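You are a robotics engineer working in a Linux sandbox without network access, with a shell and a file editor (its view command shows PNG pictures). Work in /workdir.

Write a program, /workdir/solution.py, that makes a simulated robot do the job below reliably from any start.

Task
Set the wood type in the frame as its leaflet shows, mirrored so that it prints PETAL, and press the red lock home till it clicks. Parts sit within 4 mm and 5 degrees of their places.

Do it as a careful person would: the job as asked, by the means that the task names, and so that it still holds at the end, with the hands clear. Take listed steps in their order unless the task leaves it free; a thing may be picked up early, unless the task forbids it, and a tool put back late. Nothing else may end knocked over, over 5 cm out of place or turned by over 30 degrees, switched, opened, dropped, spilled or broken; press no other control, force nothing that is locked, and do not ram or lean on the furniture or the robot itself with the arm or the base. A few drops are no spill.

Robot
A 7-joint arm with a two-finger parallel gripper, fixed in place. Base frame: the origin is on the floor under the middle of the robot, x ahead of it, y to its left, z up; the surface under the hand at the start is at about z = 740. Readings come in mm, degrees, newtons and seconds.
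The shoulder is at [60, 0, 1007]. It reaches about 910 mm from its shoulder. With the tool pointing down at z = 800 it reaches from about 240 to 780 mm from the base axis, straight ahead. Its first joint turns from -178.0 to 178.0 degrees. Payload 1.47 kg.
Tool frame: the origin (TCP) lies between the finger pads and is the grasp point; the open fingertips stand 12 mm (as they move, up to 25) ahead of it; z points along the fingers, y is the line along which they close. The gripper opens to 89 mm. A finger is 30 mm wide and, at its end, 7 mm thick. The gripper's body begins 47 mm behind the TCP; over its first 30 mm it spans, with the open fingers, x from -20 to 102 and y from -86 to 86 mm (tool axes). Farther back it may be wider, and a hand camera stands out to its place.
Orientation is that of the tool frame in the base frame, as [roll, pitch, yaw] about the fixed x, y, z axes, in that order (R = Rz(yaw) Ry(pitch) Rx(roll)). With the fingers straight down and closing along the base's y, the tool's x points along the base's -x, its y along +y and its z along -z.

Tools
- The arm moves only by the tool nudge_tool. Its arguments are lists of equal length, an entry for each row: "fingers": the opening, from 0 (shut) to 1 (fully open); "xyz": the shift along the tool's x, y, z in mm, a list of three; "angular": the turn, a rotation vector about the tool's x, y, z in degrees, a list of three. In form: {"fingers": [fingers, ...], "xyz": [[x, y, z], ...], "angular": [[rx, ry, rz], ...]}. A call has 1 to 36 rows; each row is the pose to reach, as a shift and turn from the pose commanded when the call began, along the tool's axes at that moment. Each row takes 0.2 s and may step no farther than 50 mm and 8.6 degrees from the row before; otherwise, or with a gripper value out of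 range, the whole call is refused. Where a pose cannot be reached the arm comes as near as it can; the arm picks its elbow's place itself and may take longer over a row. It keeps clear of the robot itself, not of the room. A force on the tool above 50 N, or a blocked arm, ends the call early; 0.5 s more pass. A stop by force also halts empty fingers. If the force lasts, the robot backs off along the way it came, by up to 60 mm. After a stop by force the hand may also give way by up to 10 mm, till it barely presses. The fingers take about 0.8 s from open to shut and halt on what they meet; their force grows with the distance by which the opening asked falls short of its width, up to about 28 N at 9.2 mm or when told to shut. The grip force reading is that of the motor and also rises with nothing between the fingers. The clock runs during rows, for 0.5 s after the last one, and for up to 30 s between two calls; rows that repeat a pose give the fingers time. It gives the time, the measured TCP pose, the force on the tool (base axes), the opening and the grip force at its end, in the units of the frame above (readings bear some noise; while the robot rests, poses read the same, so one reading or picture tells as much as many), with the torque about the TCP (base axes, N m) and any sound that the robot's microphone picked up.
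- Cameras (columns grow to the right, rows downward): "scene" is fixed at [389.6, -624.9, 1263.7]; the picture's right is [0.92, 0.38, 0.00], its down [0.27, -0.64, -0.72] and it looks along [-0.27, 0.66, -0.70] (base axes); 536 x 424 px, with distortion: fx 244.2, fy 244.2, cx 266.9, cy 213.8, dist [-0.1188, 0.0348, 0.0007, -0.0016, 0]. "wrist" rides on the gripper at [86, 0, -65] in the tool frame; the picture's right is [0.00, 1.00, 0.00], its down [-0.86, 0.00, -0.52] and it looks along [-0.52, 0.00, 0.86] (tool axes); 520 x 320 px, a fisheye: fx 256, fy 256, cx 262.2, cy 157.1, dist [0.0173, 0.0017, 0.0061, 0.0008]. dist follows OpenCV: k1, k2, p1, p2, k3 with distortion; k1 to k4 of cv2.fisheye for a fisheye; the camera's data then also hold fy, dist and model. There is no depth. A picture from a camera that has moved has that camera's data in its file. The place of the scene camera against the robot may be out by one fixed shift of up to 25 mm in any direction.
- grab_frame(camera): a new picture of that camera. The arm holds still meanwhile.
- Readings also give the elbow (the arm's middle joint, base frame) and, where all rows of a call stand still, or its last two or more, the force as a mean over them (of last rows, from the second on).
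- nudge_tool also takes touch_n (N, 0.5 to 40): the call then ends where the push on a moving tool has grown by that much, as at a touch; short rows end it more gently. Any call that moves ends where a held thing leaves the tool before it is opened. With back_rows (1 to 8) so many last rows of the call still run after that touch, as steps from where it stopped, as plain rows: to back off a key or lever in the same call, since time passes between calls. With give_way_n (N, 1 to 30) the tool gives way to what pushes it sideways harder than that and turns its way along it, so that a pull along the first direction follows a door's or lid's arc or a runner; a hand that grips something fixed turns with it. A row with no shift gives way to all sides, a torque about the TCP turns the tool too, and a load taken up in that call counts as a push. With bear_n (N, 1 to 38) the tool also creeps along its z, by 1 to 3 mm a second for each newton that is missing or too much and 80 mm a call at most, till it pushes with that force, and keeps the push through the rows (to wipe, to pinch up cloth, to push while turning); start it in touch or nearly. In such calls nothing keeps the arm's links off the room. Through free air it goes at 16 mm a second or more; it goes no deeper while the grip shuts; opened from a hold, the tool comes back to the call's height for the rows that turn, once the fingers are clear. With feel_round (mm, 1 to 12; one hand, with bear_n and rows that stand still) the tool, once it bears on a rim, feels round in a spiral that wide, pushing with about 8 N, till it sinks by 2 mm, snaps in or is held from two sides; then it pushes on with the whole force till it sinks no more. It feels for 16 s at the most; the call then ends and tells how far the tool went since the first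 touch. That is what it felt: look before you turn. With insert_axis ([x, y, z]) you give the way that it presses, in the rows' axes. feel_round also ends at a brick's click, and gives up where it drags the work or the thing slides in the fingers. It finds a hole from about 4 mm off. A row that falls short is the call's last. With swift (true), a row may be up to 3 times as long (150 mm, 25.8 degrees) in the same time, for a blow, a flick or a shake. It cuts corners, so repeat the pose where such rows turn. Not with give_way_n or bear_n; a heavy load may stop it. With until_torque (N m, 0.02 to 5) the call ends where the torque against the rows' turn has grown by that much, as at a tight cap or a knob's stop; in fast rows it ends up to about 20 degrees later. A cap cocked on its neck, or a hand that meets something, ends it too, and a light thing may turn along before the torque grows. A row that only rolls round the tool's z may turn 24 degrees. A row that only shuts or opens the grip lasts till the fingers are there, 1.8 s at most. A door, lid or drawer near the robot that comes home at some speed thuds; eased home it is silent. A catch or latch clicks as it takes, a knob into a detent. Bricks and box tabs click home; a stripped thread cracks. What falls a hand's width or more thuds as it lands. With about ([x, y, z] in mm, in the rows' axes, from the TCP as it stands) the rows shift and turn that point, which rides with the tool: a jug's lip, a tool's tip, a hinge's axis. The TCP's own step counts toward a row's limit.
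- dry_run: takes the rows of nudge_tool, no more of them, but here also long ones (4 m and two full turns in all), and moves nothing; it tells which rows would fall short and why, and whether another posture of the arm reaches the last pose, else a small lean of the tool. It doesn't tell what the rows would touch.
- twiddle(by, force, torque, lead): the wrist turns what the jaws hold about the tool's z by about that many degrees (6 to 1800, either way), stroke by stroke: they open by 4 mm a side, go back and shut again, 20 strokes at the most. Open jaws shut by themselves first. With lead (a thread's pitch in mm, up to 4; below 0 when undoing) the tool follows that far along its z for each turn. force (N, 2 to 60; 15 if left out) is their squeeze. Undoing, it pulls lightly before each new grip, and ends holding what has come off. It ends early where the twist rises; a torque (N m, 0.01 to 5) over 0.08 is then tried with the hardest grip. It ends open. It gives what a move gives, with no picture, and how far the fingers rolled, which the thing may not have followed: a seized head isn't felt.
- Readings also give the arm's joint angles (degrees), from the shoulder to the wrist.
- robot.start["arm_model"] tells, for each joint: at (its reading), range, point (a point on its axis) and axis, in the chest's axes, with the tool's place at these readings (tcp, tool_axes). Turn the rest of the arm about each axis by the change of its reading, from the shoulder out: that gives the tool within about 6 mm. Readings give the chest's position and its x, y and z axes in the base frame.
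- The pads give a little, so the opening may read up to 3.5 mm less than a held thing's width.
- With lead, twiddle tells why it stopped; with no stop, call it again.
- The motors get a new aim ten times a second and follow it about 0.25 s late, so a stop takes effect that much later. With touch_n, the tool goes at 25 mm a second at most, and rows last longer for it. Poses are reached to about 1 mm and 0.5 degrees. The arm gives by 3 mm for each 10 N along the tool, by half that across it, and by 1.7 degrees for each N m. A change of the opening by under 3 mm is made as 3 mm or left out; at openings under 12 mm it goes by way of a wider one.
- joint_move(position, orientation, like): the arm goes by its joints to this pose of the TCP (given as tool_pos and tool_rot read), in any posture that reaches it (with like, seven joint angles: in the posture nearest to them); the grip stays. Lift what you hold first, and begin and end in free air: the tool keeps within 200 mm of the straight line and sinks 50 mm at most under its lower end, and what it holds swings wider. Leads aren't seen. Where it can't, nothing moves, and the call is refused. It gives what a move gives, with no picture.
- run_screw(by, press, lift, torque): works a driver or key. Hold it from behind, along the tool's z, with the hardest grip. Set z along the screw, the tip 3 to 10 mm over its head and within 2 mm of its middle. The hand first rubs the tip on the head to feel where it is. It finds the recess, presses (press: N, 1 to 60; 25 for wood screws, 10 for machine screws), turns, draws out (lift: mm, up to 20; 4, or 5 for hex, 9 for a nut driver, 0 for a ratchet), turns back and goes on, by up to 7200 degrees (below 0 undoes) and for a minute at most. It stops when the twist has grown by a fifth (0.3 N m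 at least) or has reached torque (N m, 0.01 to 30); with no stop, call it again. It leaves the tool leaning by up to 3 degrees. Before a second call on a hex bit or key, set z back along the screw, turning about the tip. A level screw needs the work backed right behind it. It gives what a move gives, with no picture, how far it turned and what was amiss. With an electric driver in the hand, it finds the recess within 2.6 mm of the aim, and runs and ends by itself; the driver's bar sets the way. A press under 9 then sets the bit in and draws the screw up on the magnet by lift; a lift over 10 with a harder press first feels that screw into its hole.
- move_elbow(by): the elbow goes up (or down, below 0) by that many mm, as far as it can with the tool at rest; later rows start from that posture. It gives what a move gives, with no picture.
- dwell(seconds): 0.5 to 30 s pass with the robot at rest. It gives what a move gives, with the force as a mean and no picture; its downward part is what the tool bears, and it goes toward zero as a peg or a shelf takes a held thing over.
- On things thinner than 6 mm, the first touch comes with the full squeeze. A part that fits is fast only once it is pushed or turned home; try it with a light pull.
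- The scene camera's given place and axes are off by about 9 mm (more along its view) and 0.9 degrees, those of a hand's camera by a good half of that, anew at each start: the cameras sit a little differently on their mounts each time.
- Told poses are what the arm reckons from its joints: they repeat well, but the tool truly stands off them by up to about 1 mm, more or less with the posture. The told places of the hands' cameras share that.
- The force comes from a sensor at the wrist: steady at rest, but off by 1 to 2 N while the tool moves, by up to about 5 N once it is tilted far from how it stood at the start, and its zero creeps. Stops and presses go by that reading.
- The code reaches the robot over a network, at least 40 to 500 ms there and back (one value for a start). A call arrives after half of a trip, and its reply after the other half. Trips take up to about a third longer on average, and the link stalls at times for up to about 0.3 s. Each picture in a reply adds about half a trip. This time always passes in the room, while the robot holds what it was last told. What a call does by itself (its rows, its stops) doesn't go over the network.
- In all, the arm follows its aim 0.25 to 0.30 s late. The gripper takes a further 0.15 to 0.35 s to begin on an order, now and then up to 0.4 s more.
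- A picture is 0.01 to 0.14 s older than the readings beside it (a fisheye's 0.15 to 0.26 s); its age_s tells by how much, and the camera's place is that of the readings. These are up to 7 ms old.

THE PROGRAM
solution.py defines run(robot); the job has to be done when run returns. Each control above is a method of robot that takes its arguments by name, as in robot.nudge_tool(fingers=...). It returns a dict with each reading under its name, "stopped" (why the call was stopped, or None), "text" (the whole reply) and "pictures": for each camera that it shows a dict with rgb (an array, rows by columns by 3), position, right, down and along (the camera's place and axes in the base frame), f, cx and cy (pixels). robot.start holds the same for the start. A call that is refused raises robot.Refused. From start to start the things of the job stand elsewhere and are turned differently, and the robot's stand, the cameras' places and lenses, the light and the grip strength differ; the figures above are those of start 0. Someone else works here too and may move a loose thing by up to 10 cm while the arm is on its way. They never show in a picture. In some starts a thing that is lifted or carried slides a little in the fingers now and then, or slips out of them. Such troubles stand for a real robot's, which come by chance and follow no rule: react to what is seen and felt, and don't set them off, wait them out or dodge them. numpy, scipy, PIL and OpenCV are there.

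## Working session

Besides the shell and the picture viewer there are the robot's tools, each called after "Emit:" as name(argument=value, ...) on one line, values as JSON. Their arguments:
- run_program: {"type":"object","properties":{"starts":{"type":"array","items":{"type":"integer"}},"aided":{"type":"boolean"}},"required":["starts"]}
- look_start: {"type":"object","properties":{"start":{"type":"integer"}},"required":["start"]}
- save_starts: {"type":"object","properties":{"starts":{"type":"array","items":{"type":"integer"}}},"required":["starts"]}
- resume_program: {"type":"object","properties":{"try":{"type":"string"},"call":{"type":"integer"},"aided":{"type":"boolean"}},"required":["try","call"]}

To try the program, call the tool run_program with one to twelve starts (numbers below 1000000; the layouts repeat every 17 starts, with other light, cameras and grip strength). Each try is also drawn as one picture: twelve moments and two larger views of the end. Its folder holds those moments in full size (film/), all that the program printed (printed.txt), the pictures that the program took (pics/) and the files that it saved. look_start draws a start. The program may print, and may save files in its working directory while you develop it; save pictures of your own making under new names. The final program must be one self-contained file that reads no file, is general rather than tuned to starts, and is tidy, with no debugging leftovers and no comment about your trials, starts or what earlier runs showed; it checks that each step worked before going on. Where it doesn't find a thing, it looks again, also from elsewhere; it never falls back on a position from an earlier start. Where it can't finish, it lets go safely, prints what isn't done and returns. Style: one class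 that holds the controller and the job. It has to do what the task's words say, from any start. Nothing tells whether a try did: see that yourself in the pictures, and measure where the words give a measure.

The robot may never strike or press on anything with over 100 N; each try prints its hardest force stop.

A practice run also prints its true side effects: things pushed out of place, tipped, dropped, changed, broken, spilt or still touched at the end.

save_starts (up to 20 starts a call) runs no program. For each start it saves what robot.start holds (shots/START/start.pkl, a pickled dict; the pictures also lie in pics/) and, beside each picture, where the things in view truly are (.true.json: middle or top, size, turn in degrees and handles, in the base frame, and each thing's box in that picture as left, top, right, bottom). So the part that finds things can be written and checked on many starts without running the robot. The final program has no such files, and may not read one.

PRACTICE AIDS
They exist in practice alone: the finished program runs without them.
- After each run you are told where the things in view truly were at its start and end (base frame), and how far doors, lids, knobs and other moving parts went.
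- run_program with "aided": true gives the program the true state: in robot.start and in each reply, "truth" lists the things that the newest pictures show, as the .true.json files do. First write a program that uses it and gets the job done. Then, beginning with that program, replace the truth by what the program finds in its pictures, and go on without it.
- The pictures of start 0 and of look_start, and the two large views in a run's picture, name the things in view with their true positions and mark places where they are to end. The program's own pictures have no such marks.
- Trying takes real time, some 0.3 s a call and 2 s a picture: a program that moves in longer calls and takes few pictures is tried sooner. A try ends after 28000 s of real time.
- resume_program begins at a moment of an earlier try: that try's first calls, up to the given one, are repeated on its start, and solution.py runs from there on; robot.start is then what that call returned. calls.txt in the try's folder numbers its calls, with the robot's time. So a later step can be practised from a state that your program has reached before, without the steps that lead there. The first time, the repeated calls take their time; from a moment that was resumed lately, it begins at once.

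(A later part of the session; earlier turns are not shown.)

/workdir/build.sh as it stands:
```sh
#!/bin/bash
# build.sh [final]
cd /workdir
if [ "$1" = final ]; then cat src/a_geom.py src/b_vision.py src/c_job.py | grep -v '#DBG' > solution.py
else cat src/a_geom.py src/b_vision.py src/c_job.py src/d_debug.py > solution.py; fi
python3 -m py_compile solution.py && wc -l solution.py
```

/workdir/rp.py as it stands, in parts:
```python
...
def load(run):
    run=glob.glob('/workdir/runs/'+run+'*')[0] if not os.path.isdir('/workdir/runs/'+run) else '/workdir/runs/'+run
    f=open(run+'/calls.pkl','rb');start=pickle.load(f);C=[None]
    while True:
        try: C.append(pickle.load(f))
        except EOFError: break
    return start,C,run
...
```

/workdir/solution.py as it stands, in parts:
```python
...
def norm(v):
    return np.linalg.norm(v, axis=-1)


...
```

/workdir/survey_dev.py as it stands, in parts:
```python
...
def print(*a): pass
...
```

Emit:
run_program(starts=[318,319,320,321,322,323,324,325])

```text
start 318: the program ran to its end; ended at 828 s after 353 calls; force stops 0; side effects: none; picture: runs/032_start318/film.png
truly, at the start (base frame, mm): type frame middle [544.0, -14.0, 749.0], turned -177.0 degrees; fern ornament block middle [520.0, -245.0, 758.0], turned -90.0 degrees; letter l block middle [356.0, 226.0, 752.0], turned 56.0 degrees; letter a block middle [609.0, 301.0, 758.0], turned -146.0 degrees; letter t block middle [386.0, 411.0, 752.0], turned 129.0 degrees; letter e block middle [559.0, -186.0, 758.0], turned -26.0 degrees; letter p block middle [553.0, 262.0, 758.0], turned -177.0 degrees; tulip ornament block middle [605.0, 240.0, 758.0], turned -90.0 degrees; spacing bar middle [610.0, -245.0, 754.0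], turned -90.0 degrees; red spring lock middle [568.0, -335.0, 755.0], turned 0.0 degrees; type block board middle [565.0, 275.0, 744.0], turned -90.0 degrees; type lock board middle [565.0, -245.0, 744.0], turned -90.0 degrees; type setting leaflet middle [830.0, 10.0, 873.0], turned -101.0 degrees
truly, at the end (base frame, mm): type frame middle [544.0, -14.0, 749.0], turned -177.0 degrees; fern ornament block middle [622.0, -3.0, 762.0], turned -177.0 degrees; letter l block middle [598.0, -4.0, 762.0], turned -177.0 degrees; letter a block middle [575.0, -5.0, 762.0], turned -177.0 degrees; letter t block middle [550.0, -7.0, 762.0], turned -177.0 degrees; letter e block middle [527.0, -7.0, 762.0], turned -177.0 degrees; letter p block middle [506.0, -8.0, 762.0], turned -177.0 degrees; tulip ornament block middle [482.0, -10.0, 762.0], turned -177.0 degrees; spacing bar middle [544.0, -32.0, 758.0], turned -177.0 degrees; red spring lock middle [458.0, -11.0, 761.0], turned -177.0 degrees; type lock board middle [565.0, -245.0, 744.0], turned -90.0 degrees; type setting leaflet middle [830.0, 10.0, 873.0], turned -101.0 degrees; type block board middle [565.0, 275.0, 744.0], turned -90.0 degrees
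The line is set and locked.

start 319: the program ran to its end; ended at 816 s after 325 calls; force stops 0; side effects: none; picture: runs/032_start319/film.png
truly, at the start (base frame, mm): type frame middle [602.0, 17.0, 749.0], turned -85.0 degrees; fern ornament block middle [515.0, -203.0, 758.0], turned 89.0 degrees; letter l block middle [355.0, 173.0, 752.0], turned 113.0 degrees; letter a block middle [608.0, 343.0, 758.0], turned -93.0 degrees; letter t block middle [420.0, 387.0, 752.0], turned 34.0 degrees; letter e block middle [501.0, -157.0, 758.0], turned -121.0 degrees; letter p block middle [519.0, 299.0, 758.0], turned 105.0 degrees; tulip ornament block middle [573.0, 235.0, 758.0], turned 72.0 degrees; spacing bar middle [610.0, -245.0, 754.0], turned -90.0 degrees; red spring lock middle [547.0, -418.0, 749.0], turned 26.0 degrees; type block board middle [565.0, 275.0, 744.0], turned -90.0 degrees; type setting leaflet middle [807.0, 63.0, 873.0], turned -95.0 degrees; type lock board middle [565.0, -245.0, 744.0], turned -90.0 degrees
truly, at the end (base frame, mm): type frame middle [603.0, 17.0, 749.0], turned -85.0 degrees; fern ornament block middle [589.0, 95.0, 762.0], turned -85.0 degrees; letter l block middle [591.0, 71.0, 762.0], turned -85.0 degrees; letter a block middle [592.0, 48.0, 762.0], turned -85.0 degrees; letter t block middle [596.0, 23.0, 762.0], turned -85.0 degrees; letter e block middle [597.0, 0.0, 762.0], turned -85.0 degrees; letter p block middle [600.0, -21.0, 762.0], turned -85.0 degrees; tulip ornament block middle [602.0, -44.0, 762.0], turned -85.0 degrees; spacing bar middle [620.0, 19.0, 758.0], turned -85.0 degrees; red spring lock middle [603.0, -69.0, 761.0], turned 95.0 degrees; type setting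 leaflet middle [807.0, 63.0, 873.0], turned -95.0 degrees; type block board middle [565.0, 275.0, 744.0], turned -90.0 degrees; type lock board middle [565.0, -245.0, 744.0], turned -90.0 degrees
The line is set and locked.

start 320: the program ran to its end; ended at 807 s after 345 calls; force stops 0; side effects: none; picture: runs/032_start320/film.png
truly, at the start (base frame, mm): type frame middle [600.0, 17.0, 749.0], turned -95.0 degrees; fern ornament block middle [520.0, -245.0, 758.0], turned -90.0 degrees; letter l block middle [405.0, 417.0, 752.0], turned 153.0 degrees; letter a block middle [631.0, 334.0, 758.0], turned -40.0 degrees; letter t block middle [508.0, 104.0, 752.0], turned -110.0 degrees; letter e block middle [746.0, -290.0, 752.0], turned 18.0 degrees; letter p block middle [520.0, 275.0, 758.0], turned -90.0 degrees; tulip ornament block middle [599.0, 270.0, 758.0], turned 134.0 degrees; spacing bar middle [610.0, -245.0, 754.0], turned -90.0 degrees; red spring lock middle [309.0, -287.0, 749.0], turned -122.0 degrees; type lock board middle [565.0, -245.0, 744.0], turned -90.0 degrees; green t-shirt middle [576.0, -562.0, 772.0], its own corners (two of the hem, then the upper outer ends) [[581.0, -641.0, 741.0], [572.0, -569.0, 741.0], [674.0, -512.0, 741.0], [499.0, -617.0, 741.0]], the middle of its top edge [598.0, -478.0, 745.0], 20% lying open
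truly, at the end (base frame, mm): type frame middle [601.0, 17.0, 749.0], turned -95.0 degrees; fern ornament block middle [601.0, 97.0, 762.0], turned -95.0 degrees; letter l block middle [599.0, 72.0, 762.0], turned -95.0 degrees; letter a block middle [597.0, 50.0, 762.0], turned -95.0 degrees; letter t block middle [594.0, 24.0, 762.0], turned -95.0 degrees; letter e block middle [593.0, 2.0, 762.0], turned -95.0 degrees; letter p block middle [591.0, -19.0, 762.0], turned -95.0 degrees; tulip ornament block middle [588.0, -43.0, 762.0], turned -95.0 degrees; spacing bar middle [618.0, 15.0, 758.0], turned -95.0 degrees; red spring lock middle [585.0, -67.0, 761.0], turned -96.0 degrees; type setting leaflet middle [794.0, 69.0, 873.0], turned -91.0 degrees; type block board middle [565.0, 275.0, 744.0], turned -90.0 degrees; type lock board middle [565.0, -245.0, 744.0], turned -90.0 degrees
The line is set and locked.

start 321: the program ran to its end; ended at 700 s after 324 calls; force stops 0; side effects: none; picture: runs/032_start321/film.png
truly, at the start (base frame, mm): type frame middle [578.0, -133.0, 749.0], turned -91.0 degrees; fern ornament block middle [524.0, -350.0, 758.0], turned 167.0 degrees; letter l block middle [737.0, 123.0, 752.0], turned 48.0 degrees; letter a block middle [634.0, 136.0, 758.0], turned 25.0 degrees; letter t block middle [424.0, 71.0, 752.0], turned -57.0 degrees; letter e block middle [370.0, 1.0, 752.0], turned -89.0 degrees; letter p block middle [520.0, 125.0, 758.0], turned -90.0 degrees; tulip ornament block middle [578.0, 76.0, 758.0], turned 28.0 degrees; spacing bar middle [610.0, -395.0, 754.0], turned -90.0 degrees; red spring lock middle [338.0, -352.0, 749.0], turned -2.0 degrees; type block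 board middle [565.0, 125.0, 744.0], turned -90.0 degrees; type setting leaflet middle [795.0, -167.0, 873.0], turned -89.0 degrees; type lock board middle [565.0, -395.0, 744.0], turned -90.0 degrees
truly, at the end (base frame, mm): type frame middle [578.0, -133.0, 749.0], turned -91.0 degrees; fern ornament block middle [572.0, -54.0, 762.0], turned -91.0 degrees; letter l block middle [572.0, -78.0, 762.0], turned -91.0 degrees; letter a block middle [571.0, -101.0, 762.0], turned -91.0 degrees; letter t block middle [571.0, -127.0, 762.0], turned -91.0 degrees; letter e block middle [570.0, -149.0, 762.0], turned -91.0 degrees; letter p block middle [570.0, -170.0, 762.0], turned -91.0 degrees; tulip ornament block middle [570.0, -194.0, 762.0], turned -91.0 degrees; spacing bar middle [596.0, -134.0, 758.0], turned -91.0 degrees; red spring lock middle [569.0, -218.0, 761.0], turned -91.0 degrees; type setting leaflet middle [795.0, -167.0, 873.0], turned -89.0 degrees; type block board middle [565.0, 125.0, 744.0], turned -90.0 degrees; type lock board middle [565.0, -395.0, 744.0], turned -90.0 degrees
The line is set and locked.

start 322: the program ran to its end; ended at 748 s after 355 calls; force stops 0; side effects: none; picture: runs/032_start322/film.png
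truly, at the start (base frame, mm): type frame middle [527.0, -107.0, 749.0], turned 35.0 degrees; fern ornament block middle [521.0, -365.0, 758.0], turned -143.0 degrees; letter l block middle [557.0, 117.0, 758.0], turned 38.0 degrees; letter a block middle [576.0, 267.0, 758.0], turned -90.0 degrees; letter t block middle [403.0, 55.0, 752.0], turned 118.0 degrees; letter e block middle [549.0, 29.0, 752.0], turned -92.0 degrees; letter p block middle [521.0, 194.0, 758.0], turned -76.0 degrees; tulip ornament block middle [605.0, 140.0, 758.0], turned -90.0 degrees; spacing bar middle [610.0, -345.0, 754.0], turned -90.0 degrees; red spring lock middle [426.0, -317.0, 749.0], turned -18.0 degrees; type block board middle [565.0, 175.0, 744.0], turned -90.0 degrees
truly, at the end (base frame, mm): type frame middle [527.0, -107.0, 749.0], turned 35.0 degrees; fern ornament block middle [466.0, -159.0, 762.0], turned 35.0 degrees; letter l block middle [487.0, -145.0, 762.0], turned 35.0 degrees; letter a block middle [506.0, -132.0, 762.0], turned 35.0 degrees; letter t block middle [526.0, -117.0, 762.0], turned 35.0 degrees; letter e block middle [545.0, -105.0, 762.0], turned 35.0 degrees; letter p block middle [562.0, -92.0, 762.0], turned 35.0 degrees; tulip ornament block middle [581.0, -78.0, 762.0], turned 35.0 degrees; spacing bar middle [517.0, -93.0, 758.0], turned -145.0 degrees; red spring lock middle [601.0, -64.0, 761.0], turned 34.0 degrees; type setting leaflet middle [799.0, -120.0, 873.0], turned -84.0 degrees; type lock board middle [565.0, -345.0, 744.0], turned -90.0 degrees; type block board middle [565.0, 175.0, 744.0], turned -90.0 degrees
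The part lock has slipped from the fingers.
The line is set and locked.

start 323: the program ran to its end; ended at 764 s after 350 calls; force stops 0; side effects: none; picture: runs/032_start323/film.png
truly, at the start (base frame, mm): type frame middle [545.0, -35.0, 749.0], turned -88.0 degrees; fern ornament block middle [520.0, -295.0, 758.0], turned -90.0 degrees; letter l block middle [415.0, -111.0, 752.0], turned 21.0 degrees; letter a block middle [596.0, 303.0, 758.0], turned -45.0 degrees; letter t block middle [533.0, 161.0, 758.0], turned 137.0 degrees; letter e block middle [654.0, -89.0, 752.0], turned 59.0 degrees; letter p block middle [529.0, 240.0, 758.0], turned -89.0 degrees; tulip ornament block middle [614.0, 207.0, 758.0], turned -89.0 degrees; spacing bar middle [610.0, -295.0, 754.0], turned -90.0 degrees; red spring lock middle [417.0, -251.0, 749.0], turned -81.0 degrees; type block board middle [573.0, 241.0, 744.0], turned -89.0 degrees; type setting leaflet middle [800.0, -19.0, 873.0], turned -87.0 degrees; type lock board middle [565.0, -295.0, 744.0], turned -90.0 degrees
truly, at the end (base frame, mm): type frame middle [545.0, -35.0, 749.0], turned -88.0 degrees; fern ornament block middle [536.0, 45.0, 762.0], turned -88.0 degrees; letter l block middle [536.0, 20.0, 762.0], turned -88.0 degrees; letter a block middle [536.0, -3.0, 762.0], turned -88.0 degrees; letter t block middle [538.0, -28.0, 762.0], turned -88.0 degrees; letter e block middle [539.0, -51.0, 762.0], turned -88.0 degrees; letter p block middle [540.0, -72.0, 762.0], turned -88.0 degrees; tulip ornament block middle [541.0, -96.0, 762.0], turned -88.0 degrees; spacing bar middle [563.0, -33.0, 758.0], turned -88.0 degrees; red spring lock middle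 [542.0, -120.0, 761.0], turned -88.0 degrees; type setting leaflet middle [800.0, -19.0, 873.0], turned -87.0 degrees; type lock board middle [565.0, -295.0, 744.0], turned -90.0 degrees; type block board middle [573.0, 241.0, 744.0], turned -89.0 degrees
The part E has slipped from the fingers.
The part E has slipped from the fingers.
The line is set and locked.

start 324: the program ran to its end; ended at 849 s after 404 calls; force stops 0; side effects: none; picture: runs/032_start324/film.png
truly, at the start (base frame, mm): type frame middle [629.0, 18.0, 749.0], turned -78.0 degrees; fern ornament block middle [574.0, -259.0, 758.0], turned 81.0 degrees; letter l block middle [698.0, 343.0, 758.0], turned -45.0 degrees; letter a block middle [613.0, 357.0, 758.0], turned -47.0 degrees; letter t block middle [483.0, 330.0, 752.0], turned -113.0 degrees; letter e block middle [798.0, -264.0, 752.0], turned 76.0 degrees; letter p block middle [580.0, 267.0, 758.0], turned -10.0 degrees; tulip ornament block middle [659.0, 263.0, 758.0], turned -92.0 degrees; spacing bar middle [660.0, -245.0, 754.0], turned -90.0 degrees; red spring lock middle [537.0, -340.0, 755.0], turned -154.0 degrees; type lock board middle [615.0, -245.0, 744.0], turned -90.0 degrees; type setting leaflet middle [856.0, 50.0, 873.0], turned -94.0 degrees
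truly, at the end (base frame, mm): type frame middle [629.0, 18.0, 749.0], turned -78.0 degrees; fern ornament block middle [605.0, 94.0, 762.0], turned -78.0 degrees; letter l block middle [611.0, 70.0, 762.0], turned -78.0 degrees; letter a block middle [616.0, 47.0, 762.0], turned -78.0 degrees; letter t block middle [621.0, 22.0, 762.0], turned -78.0 degrees; letter e block middle [625.0, 0.0, 762.0], turned -78.0 degrees; letter p block middle [629.0, -20.0, 762.0], turned -78.0 degrees; tulip ornament block middle [635.0, -43.0, 762.0], turned -78.0 degrees; spacing bar middle [647.0, 21.0, 758.0], turned -78.0 degrees; red spring lock middle [639.0, -67.0, 761.0], turned -78.0 degrees; type lock board middle [615.0, -245.0, 744.0], turned -90.0 degrees; type setting leaflet middle [856.0, 50.0, 873.0], turned -94.0 degrees; type block board middle [620.0, 299.0, 744.0], turned -92.0 degrees
The line is set and locked.

start 325: the program ran to its end; ended at 677 s after 323 calls; force stops 0; side effects: none; picture: runs/032_start325/film.png
truly, at the start (base frame, mm): type frame middle [583.0, -36.0, 749.0], turned 135.0 degrees; fern ornament block middle [570.0, -295.0, 758.0], turned -90.0 degrees; letter l block middle [493.0, 418.0, 752.0], turned 65.0 degrees; letter a block middle [625.0, 268.0, 758.0], turned 141.0 degrees; letter t block middle [421.0, 115.0, 752.0], turned -11.0 degrees; letter e block middle [552.0, -201.0, 758.0], turned 117.0 degrees; letter p block middle [593.0, 199.0, 758.0], turned 96.0 degrees; tulip ornament block middle [655.0, 190.0, 758.0], turned -90.0 degrees; spacing bar middle [660.0, -295.0, 754.0], turned -90.0 degrees; red spring lock middle [598.0, -488.0, 749.0], turned 30.0 degrees; type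 block board middle [615.0, 225.0, 744.0], turned -90.0 degrees
truly, at the end (base frame, mm): type frame middle [583.0, -36.0, 749.0], turned 135.0 degrees; fern ornament block middle [644.0, -87.0, 762.0], turned 135.0 degrees; letter l block middle [627.0, -69.0, 762.0], turned 135.0 degrees; letter a block middle [611.0, -53.0, 762.0], turned 135.0 degrees; letter t block middle [592.0, -36.0, 762.0], turned 135.0 degrees; letter e block middle [577.0, -20.0, 762.0], turned 135.0 degrees; letter p block middle [561.0, -5.0, 762.0], turned 135.0 degrees; tulip ornament block middle [544.0, 12.0, 762.0], turned 135.0 degrees; spacing bar middle [571.0, -49.0, 758.0], turned -45.0 degrees; red spring lock middle [528.0, 29.0, 761.0], turned -45.0 degrees; type block board middle [615.0, 225.0, 744.0], turned -90.0 degrees; type lock board middle [615.0, -295.0, 744.0], turned -90.0 degrees; type setting leaflet middle [858.0, 11.0, 873.0], turned -97.0 degrees
The line is set and locked.
```

```bash
cd /workdir && ls runs/031_start316 runs/031_start316/film; ls runs/031_start316/pics | head -8; ls runs/031_start316/pics | wc -l; head -70 runs/031_start316/calls.txt | cut -c1-150
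```

```text
runs/031_start316:
calls.txt
film
film.png
pics
printed.txt
solution.py

runs/031_start316/film:
00_0s.png
01_30s.png
02_77s.png
03_107s.png
04_146s.png
05_218s.png
06_294s.png
07_420s.png
08_522s.png
09_651s.png
10_901s.png
11_957s.png
000_scene.json
000_scene.png
000_wrist.json
000_wrist.png
003_wrist.json
003_wrist.png
006_wrist.json
006_wrist.png
246
1 2.2 s joint_move
2 4.2 s nudge_tool
3 4.5 s grab_frame
4 7.5 s nudge_tool
5 7.8 s grab_frame
6 10.8 s nudge_tool
7 11.2 s grab_frame
8 14.1 s nudge_tool
9 16.1 s nudge_tool
10 18.0 s joint_move
11 19.7 s nudge_tool
12 20.1 s grab_frame
13 23.1 s nudge_tool
14 23.4 s grab_frame
15 30.0 s nudge_tool
16 30.4 s grab_frame
17 33.3 s nudge_tool
18 33.7 s grab_frame
19 36.6 s nudge_tool
20 37.0 s grab_frame
21 39.9 s nudge_tool
22 40.2 s grab_frame
23 43.2 s nudge_tool
24 43.5 s grab_frame
25 46.5 s nudge_tool
26 46.8 s grab_frame
27 53.1 s nudge_tool
28 53.5 s grab_frame
29 57.4 s nudge_tool
30 57.8 s grab_frame
31 62.0 s nudge_tool
32 62.3 s grab_frame
33 66.5 s nudge_tool
34 66.9 s grab_frame
35 71.1 s nudge_tool
36 73.0 s nudge_tool
37 75.2 s joint_move
38 77.0 s nudge_tool
39 77.3 s grab_frame
40 81.3 s nudge_tool
41 81.7 s grab_frame
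42 86.2 s nudge_tool
43 88.9 s nudge_tool
44 92.4 s nudge_tool
45 93.9 s nudge_tool
46 101.0 s nudge_tool
47 105.5 s nudge_tool
48 107.4 s nudge_tool
49 109.7 s joint_move
50 111.5 s nudge_tool
51 111.9 s grab_frame
52 115.8 s nudge_tool
53 116.2 s grab_frame
54 120.4 s nudge_tool
55 120.8 s grab_frame
56 124.9 s nudge_tool
57 125.2 s grab_frame
58 129.4 s nudge_tool
59 131.3 s nudge_tool
60 133.6 s joint_move
61 135.3 s nudge_tool
62 135.7 s grab_frame
63 139.7 s nudge_tool
64 140.0 s grab_frame
65 146.1 s nudge_tool
66 146.5 s grab_frame
67 149.5 s nudge_tool
68 149.9 s grab_frame
69 152.8 s nudge_tool
70 153.2 s grab_frame
```

View /workdir/runs/031_start316/film.png

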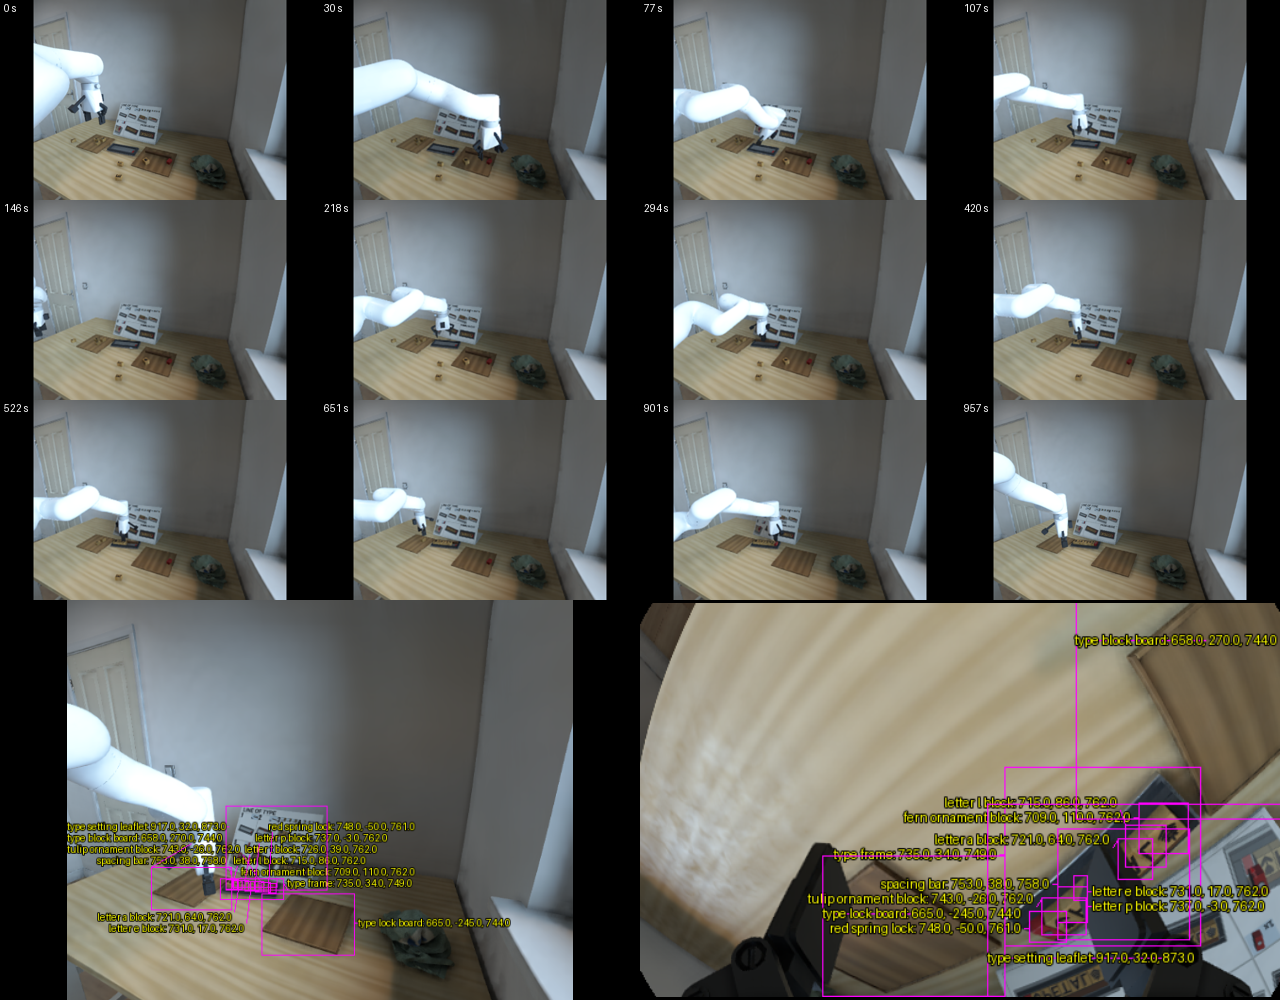

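```bash
cd /workdir && python3 - <<'E'
import json,cv2,numpy as np,glob,os
def sheet(run,calls,frames,out):
    ims=[]
    for c in calls:
        p=f'runs/{run}/pics/{c:03d}_wrist'
        if not os.path.exists(p+'.png'): continue
        im=cv2.imread(p+'.png'); d=json.load(open(p+'.json'))
        R=np.array([d['right'],d['down'],d['along']]); pos=np.array(d['position'])
        K=np.array([[d['f'],0,d['cx']],[0,d.get('fy',d['f']),d['cy']],[0,0,1.]])
        for (x,y,a),col in zip(frames,((0,255,0),(255,0,255))):
            a=np.radians(a); M=np.array([[np.cos(a),-np.sin(a)],[np.sin(a),np.cos(a)]])
            cs=np.array([[-111,-44.5],[111,-44.5],[111,44.5],[-111,44.5],[-111,-44.5]])
            pts=np.vstack([np.linspace(cs[i],cs[i+1],20) for i in range(4)])@M.T+[x,y]
            P=(np.c_[pts,np.full(len(pts),748)]-pos)@R.T
            P=P[P[:,2]>5]
            if len(P):
                uv=cv2.fisheye.projectPoints(P[None],np.zeros(3),np.zeros(3),K,np.array(d['dist'][:4]))[0][0]
                for u in uv: cv2.circle(im,(int(u[0]),int(u[1])),1,col,-1)
        cv2.putText(im,f'{c} cam z {pos[2]:.0f}',(5,20),0,0.6,(0,255,255),2)
        ims.append(cv2.resize(im,(390,240)))
    while len(ims)%4: ims.append(np.zeros_like(ims[0]))
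    cv2.imwrite(out,np.vstack([np.hstack(ims[i:i+4]) for i in range(0,len(ims),4)]))
sheet('031_start316',range(28,58),[(670,14,-83),(735,34,-76)],'chk316.png')
E
```

```text
(no output)
```

View /workdir/chk316.png

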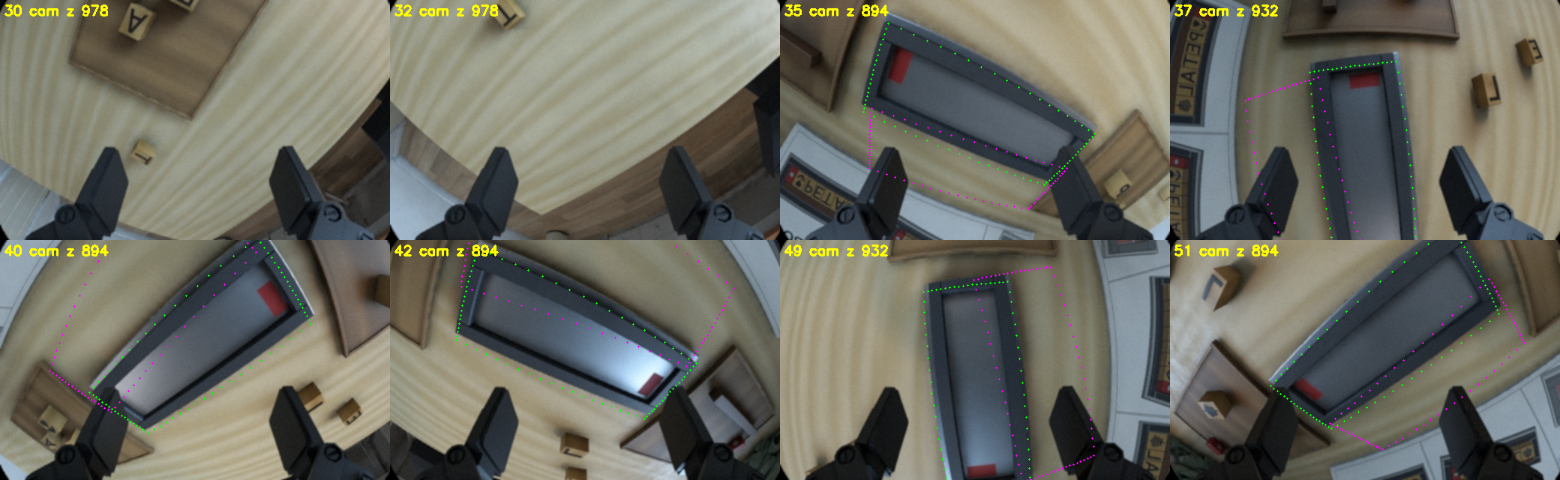

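```bash
cd /workdir && cat > sheet.py <<'E'
import json,cv2,numpy as np,os
def sheet(run,calls,frames,out,w=312,h=192,n=5):
    ims=[]
    for c in calls:
        p=f'runs/{run}/pics/{c:03d}_wrist'
        if not os.path.exists(p+'.png'): continue
        im=cv2.imread(p+'.png'); d=json.load(open(p+'.json'))
        R=np.array([d['right'],d['down'],d['along']]); pos=np.array(d['position'])
        K=np.array([[d['f'],0,d['cx']],[0,d.get('fy',d['f']),d['cy']],[0,0,1.]])
        for (x,y,a),col in zip(frames,((0,255,0),(255,0,255))):
            a=np.radians(a); M=np.array([[np.cos(a),-np.sin(a)],[np.sin(a),np.cos(a)]])
            cs=np.array([[-111,-44.5],[111,-44.5],[111,44.5],[-111,44.5],[-111,-44.5]])
            pts=np.vstack([np.linspace(cs[i],cs[i+1],20) for i in range(4)])@M.T+[x,y]
            P=(np.c_[pts,np.full(len(pts),748)]-pos)@R.T
            P=P[P[:,2]>5]
            if len(P):
                uv=cv2.fisheye.projectPoints(P[None],np.zeros(3),np.zeros(3),K,np.array(d['dist'][:4]))[0][0]
                for u in uv: cv2.circle(im,(int(u[0]),int(u[1])),2,col,-1)
        cv2.putText(im,f'{c} cam {pos[0]:.0f} {pos[1]:.0f} {pos[2]:.0f}',(5,24),0,0.8,(0,255,255),2)
        ims.append(cv2.resize(im,(w,h),interpolation=cv2.INTER_AREA))
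    while len(ims)%n: ims.append(np.zeros_like(ims[0]))
    cv2.imwrite(out,np.vstack([np.hstack(ims[i:i+n]) for i in range(0,len(ims),n)]))
E
python3 -c "
from sheet import sheet
sheet('031_start316',range(51,125),[(670,14,-83),(735,34,-76)],'chk316.png')"; sed -n 70,125p runs/031_start316/calls.txt | tr '\n' ';'
```

```text
70 153.2 s grab_frame;71 156.1 s nudge_tool;72 156.4 s grab_frame;73 159.4 s nudge_tool;74 159.7 s grab_frame;75 162.7 s nudge_tool;76 163.1 s grab_frame;77 169.5 s nudge_tool;78 171.8 s nudge_tool;79 173.8 s nudge_tool;80 175.7 s joint_move;81 177.4 s nudge_tool;82 177.8 s grab_frame;83 180.7 s nudge_tool;84 181.1 s grab_frame;85 184.1 s nudge_tool;86 184.4 s grab_frame;87 187.4 s nudge_tool;88 187.8 s grab_frame;89 190.7 s nudge_tool;90 192.6 s nudge_tool;91 194.7 s joint_move;92 196.5 s nudge_tool;93 196.9 s grab_frame;94 204.0 s nudge_tool;95 204.4 s grab_frame;96 208.4 s nudge_tool;97 208.7 s grab_frame;98 213.0 s nudge_tool;99 213.3 s grab_frame;100 217.5 s nudge_tool;101 217.8 s grab_frame;102 222.0 s nudge_tool;103 222.4 s grab_frame;104 226.4 s nudge_tool;105 226.7 s grab_frame;106 231.2 s nudge_tool;107 233.9 s nudge_tool;108 236.8 s nudge_tool;109 238.3 s nudge_tool;110 239.8 s nudge_tool;111 261.1 s nudge_tool;112 261.5 s grab_frame;113 266.2 s nudge_tool;114 266.6 s grab_frame;115 275.9 s nudge_tool;116 277.6 s nudge_tool;117 278.0 s grab_frame;118 281.5 s nudge_tool;119 283.6 s nudge_tool;120 285.8 s nudge_tool;121 289.4 s nudge_tool;122 289.8 s grab_frame;123 293.7 s nudge_tool;124 294.0 s grab_frame;125 298.4 s nudge_tool;
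```

View /workdir/chk316.png

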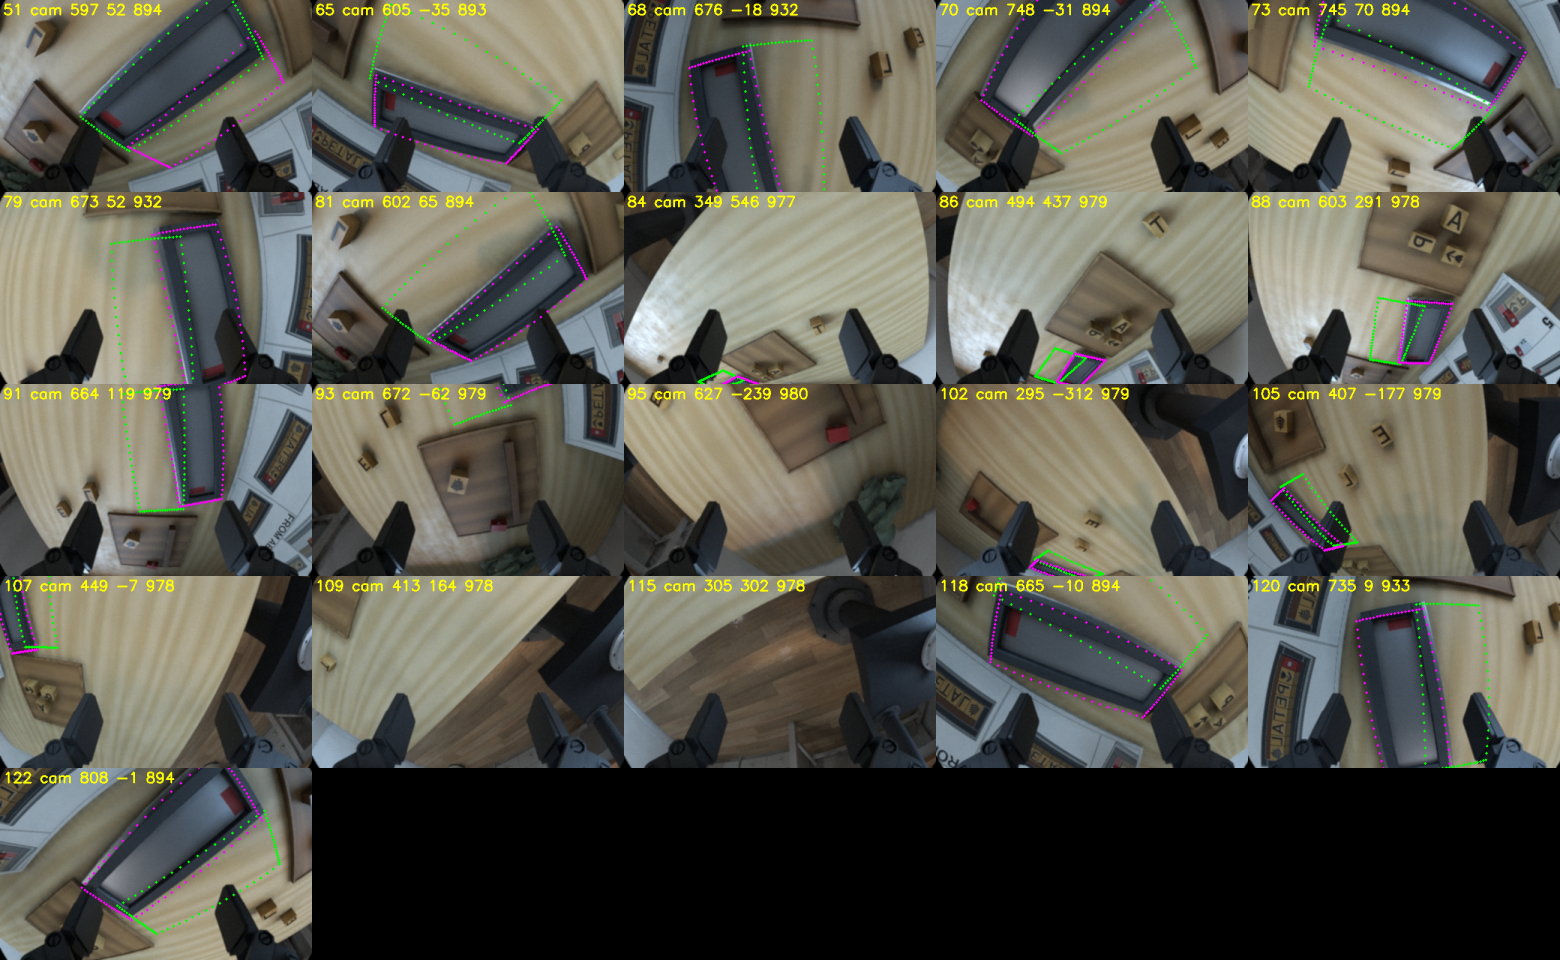

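```bash
cd /workdir && cat > endcheck.py <<'E'
import numpy as np
# start: frame(x,y,turn); fern L A T E P tulip bar lock (x,y,z,turn)
D={
309:"590 32 -29|517 64 762 -29|538 52 762 -29|559 42 762 -29|581 29 762 -29|601 19 762 -29|619 8 762 -29|640 -3 762 -29|598 48 758 -29|661 -15 761 -29",
310:"623 -22 78|613 -101 762 78|619 -78 762 78|623 -55 762 78|629 -30 762 78|632 -8 762 78|637 13 762 78|642 36 762 78|605 -19 758 -102|647 59 761 78",
311:"558 -33 128|612 -91 762 128|598 -72 762 128|583 -54 762 128|567 -34 762 128|554 -16 762 128|540 0 762 128|526 19 762 128|544 -45 758 -52|511 38 761 -52",
312:"666 -76 13|590 -101 762 13|614 -95 762 13|636 -90 762 13|661 -84 762 13|683 -79 762 13|703 -75 762 13|727 -70 762 13|662 -59 758 -167|750 -64 761 -167",
313:"661 -82 -85|648 -3 762 -85|650 -28 762 -85|652 -51 762 -85|654 -76 762 -85|656 -98 762 -85|657 -120 762 -85|659 -143 762 -85|679 -81 758 -85|661 -167 761 96",
314:"618 -18 -155|688 21 762 -155|665 12 762 -155|644 2 762 -155|621 -9 762 -155|601 -19 762 -155|582 -27 762 -155|560 -37 762 -155|626 -34 758 25|538 -47 761 25",
315:"544 14 -75|517 89 762 -75|523 65 762 -75|528 43 762 -75|536 18 762 -75|541 -3 762 -75|547 -24 762 -75|553 -47 762 -75|561 19 758 -75|559 -70 761 105",
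316:"735 34 -76|709 110 762 -76|715 86 762 -76|721 64 762 -76|726 39 762 -76|731 17 762 -76|737 -3 762 -76|743 -26 762 -76|753 38 758 -76|748 -50 761 -77",
317:"619 -32 -77|594 44 762 -77|601 20 762 -77|605 -3 762 -77|611 -27 762 -77|616 -49 762 -77|620 -70 762 -77|626 -93 762 -78|637 -28 758 -77|630 -117 761 -78",
318:"544 -14 -177|622 -3 762 -177|598 -4 762 -177|575 -5 762 -177|550 -7 762 -177|527 -7 762 -177|506 -8 762 -177|482 -10 762 -177|544 -32 758 -177|458 -11 761 -177",
319:"603 17 -85|589 95 762 -85|591 71 762 -85|592 48 762 -85|596 23 762 -85|597 0 762 -85|600 -21 762 -85|602 -44 762 -85|620 19 758 -85|603 -69 761 95",
320:"601 17 -95|601 97 762 -95|599 72 762 -95|597 50 762 -95|594 24 762 -95|593 2 762 -95|591 -19 762 -95|588 -43 762 -95|618 15 758 -95|585 -67 761 -96",
321:"578 -133 -91|572 -54 762 -91|572 -78 762 -91|571 -101 762 -91|571 -127 762 -91|570 -149 762 -91|570 -170 762 -91|570 -194 762 -91|596 -134 758 -91|569 -218 761 -91",
322:"527 -107 35|466 -159 762 35|487 -145 762 35|506 -132 762 35|526 -117 762 35|545 -105 762 35|562 -92 762 35|581 -78 762 35|517 -93 758 -145|601 -64 761 34",
323:"545 -35 -88|536 45 762 -88|536 20 762 -88|536 -3 762 -88|538 -28 762 -88|539 -51 762 -88|540 -72 762 -88|541 -96 762 -88|563 -33 758 -88|542 -120 761 -88",
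324:"629 18 -78|605 94 762 -78|611 70 762 -78|616 47 762 -78|621 22 762 -78|625 0 762 -78|629 -20 762 -78|635 -43 762 -78|647 21 758 -78|639 -67 761 -78",
325:"583 -36 135|644 -87 762 135|627 -69 762 135|611 -53 762 135|592 -36 762 135|577 -20 762 135|561 -5 762 135|544 12 762 135|571 -49 758 -45|528 29 761 -45"}
S=[(x,-7.2,762) for x in (-79.2,-54.7,-31.7,-6.2,15.8,36.8,60.8)]+[(0,18.1,758),(85.3,-7.2,761)]
for k,v in D.items():
    r=[list(map(float,p.split())) for p in v.split('|')]; fx,fy,fa=r[0]; a=np.radians(fa); d=[];t=[]
    for i,((x,y,z,b),s) in enumerate(zip(r[1:],S)):
        u=np.array([np.cos(a)*(x-fx)+np.sin(a)*(y-fy),-np.sin(a)*(x-fx)+np.cos(a)*(y-fy),z])
        m=180 if i>6 else 360
        d.append(np.linalg.norm(u-s)); t.append(abs((b-fa+m/2)%m-m/2))
    print(k,'worst %.1f mm %.0f deg'%(max(d),max(t)))
E
python3 endcheck.py; cmp solution.py runs/032_start325/solution.py && echo same; cat runs/03[12]_*/printed.txt | sort | uniq -c; grep -c slipped runs/03[12]_*/printed.txt | grep -v ':0'
```

```text
309 worst 1.2 mm 0 deg
310 worst 1.3 mm 0 deg
311 worst 1.1 mm 0 deg
312 worst 0.8 mm 0 deg
313 worst 1.3 mm 1 deg
314 worst 1.6 mm 0 deg
315 worst 0.9 mm 0 deg
316 worst 1.2 mm 1 deg
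317 worst 1.4 mm 1 deg
318 worst 1.1 mm 0 deg
319 worst 1.2 mm 0 deg
320 worst 1.4 mm 1 deg
321 worst 0.7 mm 0 deg
322 worst 1.5 mm 1 deg
323 worst 1.5 mm 0 deg
324 worst 1.1 mm 0 deg
325 worst 1.1 mm 0 deg
same
     17 The line is set and locked.
      2 The part E has slipped from the fingers.
      1 The part L has slipped from the fingers.
      2 The part T has slipped from the fingers.
      2 The part bar has slipped from the fingers.
      4 The part lock has slipped from the fingers.
runs/031_start311/printed.txt:2
runs/031_start315/printed.txt:5
runs/031_start317/printed.txt:1
runs/032_start322/printed.txt:1
runs/032_start323/printed.txt:2
```

View /workdir/runs/031_start315/film.png

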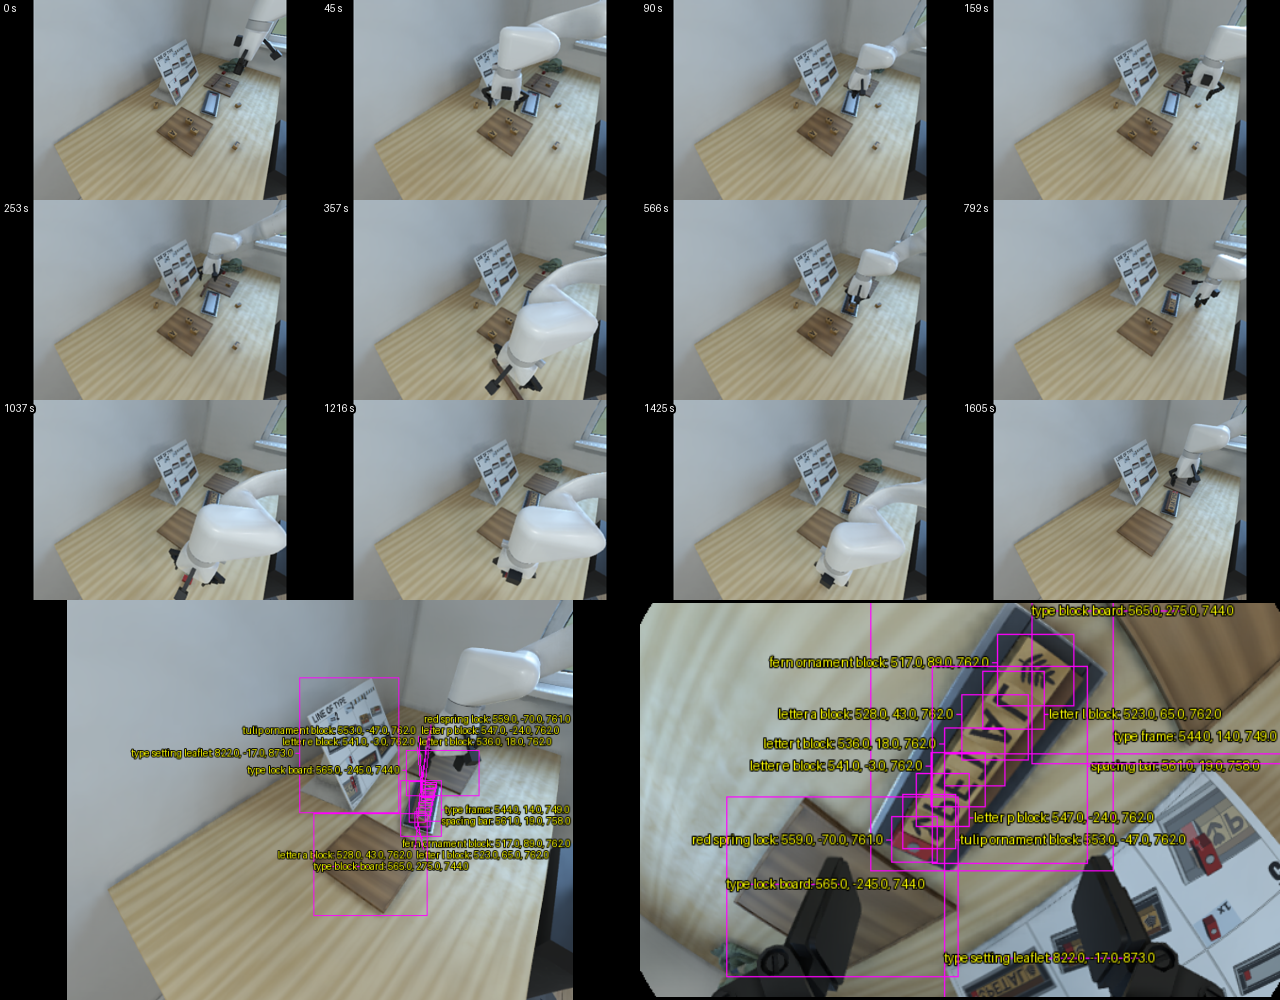

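```bash
cd /workdir && cp solution.py final_17of17.py && ./build.sh
```

```text
1778 solution.py
```

Emit:
run_program(starts=[315])

```text
start 315: the program ran to its end; ended at 1034 s after 398 calls; force stops 0; side effects: none; picture: runs/033_start315/film.png
truly, at the start (base frame, mm): type frame middle [544.0, 14.0, 749.0], turned -75.0 degrees; fern ornament block middle [520.0, -245.0, 758.0], turned -90.0 degrees; letter l block middle [331.0, 216.0, 752.0], turned -7.0 degrees; letter a block middle [590.0, 357.0, 758.0], turned 83.0 degrees; letter t block middle [782.0, 257.0, 752.0], turned -147.0 degrees; letter e block middle [401.0, -70.0, 752.0], turned 152.0 degrees; letter p block middle [520.0, 275.0, 758.0], turned -90.0 degrees; tulip ornament block middle [571.0, 236.0, 758.0], turned 93.0 degrees; spacing bar middle [610.0, -245.0, 754.0], turned -90.0 degrees; red spring lock middle [611.0, -417.0, 749.0], turned 173.0 degrees; type block board middle [565.0, 275.0, 744.0], turned -90.0 degrees; type setting leaflet middle [822.0, -17.0, 873.0], turned -81.0 degrees; type lock board middle [565.0, -245.0, 744.0], turned -90.0 degrees
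truly, at the end (base frame, mm): type frame middle [544.0, 14.0, 749.0], turned -75.0 degrees; fern ornament block middle [517.0, 89.0, 762.0], turned -75.0 degrees; letter l block middle [523.0, 65.0, 762.0], turned -75.0 degrees; letter a block middle [529.0, 43.0, 762.0], turned -75.0 degrees; letter t block middle [536.0, 18.0, 762.0], turned -75.0 degrees; letter e block middle [541.0, -3.0, 762.0], turned -75.0 degrees; letter p block middle [547.0, -24.0, 762.0], turned -75.0 degrees; tulip ornament block middle [553.0, -47.0, 762.0], turned -75.0 degrees; spacing bar middle [561.0, 18.0, 758.0], turned -75.0 degrees; red spring lock middle [559.0, -70.0, 761.0], turned -75.0 degrees; type setting leaflet middle [822.0, -17.0, 873.0], turned -81.0 degrees; type lock board middle [565.0, -245.0, 744.0], turned -90.0 degrees; type block board middle [565.0, 275.0, 744.0], turned -90.0 degrees
The part fern has slipped from the fingers.
The line is set and locked.
```

```bash
cd /workdir && cp final_17of17.py solution.py && cmp solution.py runs/032_start325/solution.py && echo "final restored"; ls runs/033_start315 | head -20; cat sm2.sh; ./sm2.sh 033 2>/dev/null | cut -c1-260 | head -60; grep -rh -B6 -A8 "LOST" runs/033_start315 --include=*.txt --include=*.log | cut -c1-260 | head -50
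```

```text
final restored
calls.pkl
calls.txt
film
film.png
fits.pkl
log.txt
map.png
pics
printed.txt
solution.py
#!/bin/bash
python3 sm.py "$@" | grep -v -E '^[0-9]+ [A-Za-z]+:set dn0\.[2-5]\[[-0-9. ]*\] $' | sed 's/STOP@[0-9]*:short[^ ]* press2 None//; s/ None press/,/g' | cut -c1-210
== 033_start315 The part fern has slipped from the fingers.
The line is set and locked.
STOP@44:f/5.1 calib 0.93 unseen:T@46 
73 bar:set dn0.6[-0.1 -4.8 0.6] 
95 fern:set STOP@102:left/267.3 LOST@102 fern [ 536.6 -184.7 827.7] REVIEW@106 not in slot fern None 
183 T:put lean42 STOP@192:f/2.4 
305 lock:put 
332 lock:put lean25 
351 lock:set track@364 0.92[-1.6 -0.1 0.3 | 0.0 -0.0 -0.0] dn0.4[-0.1 0.3 0.4] lock(0.4,0.1,1.6) STOP@382:f/1.9 press14,22 snap  
END 398 calls 1034 s
 91   226   barshare 0.97
 95   236 seen fern 2 0.9 312 [519.6 -245.1 755.9 | -0.2 0.8 -89.8] up 2+1 tilt 0.7
 95   236 PLAN fern set w 34.0 open 48.0 lean 0 q [ -28.2   24.8    0.   116.5    0.    38.7 -118.4] 
 98   244   refine [-0.3 0.6 0.2 | 0.0 -0.1 -0.1]
100   250   grip fern 34.0 33.9 24.7 [0.1, -0.4, 0.3]
102   254   stop stopped in row 4: the held thing left the too 267.3 12.2 [0.1, -0.1, 0.1] 24.1
102   254 LOST fern [ 536.6 -184.7  827.7] ['stopped in row 4: the held thing left the tool; the commanded pose is now the measured one']
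106   264   track 0.81 456 [0.0 0.7 -0.0 | -0.0 0.1 0.0]
106   264   offset bar [-0.2 -0.1 -0.0 | 0.0 -0.0 -0.1]
106   264   barshare 0.96
106   264 REVIEW not in slot fern None
110   274 seen fern 2 0.82 303 [514.6 -241.1 756.2 | -0.1 0.2 -88.3] up 2+1 tilt 0.2
114   282 seen fern 2 0.89 306 [514.4 -240.9 756.2 | -0.2 0.5 -88.5] up 2+1 tilt 0.5
114   282 PLAN fern set w 34.0 open 48.0 lean 0 q [ -28.1   23.8    0.   118.1    0.    38.1 -119.5] 
117   290   refine [-0.5 0.4 0.3 | 0.0 -0.2 0.2]
```

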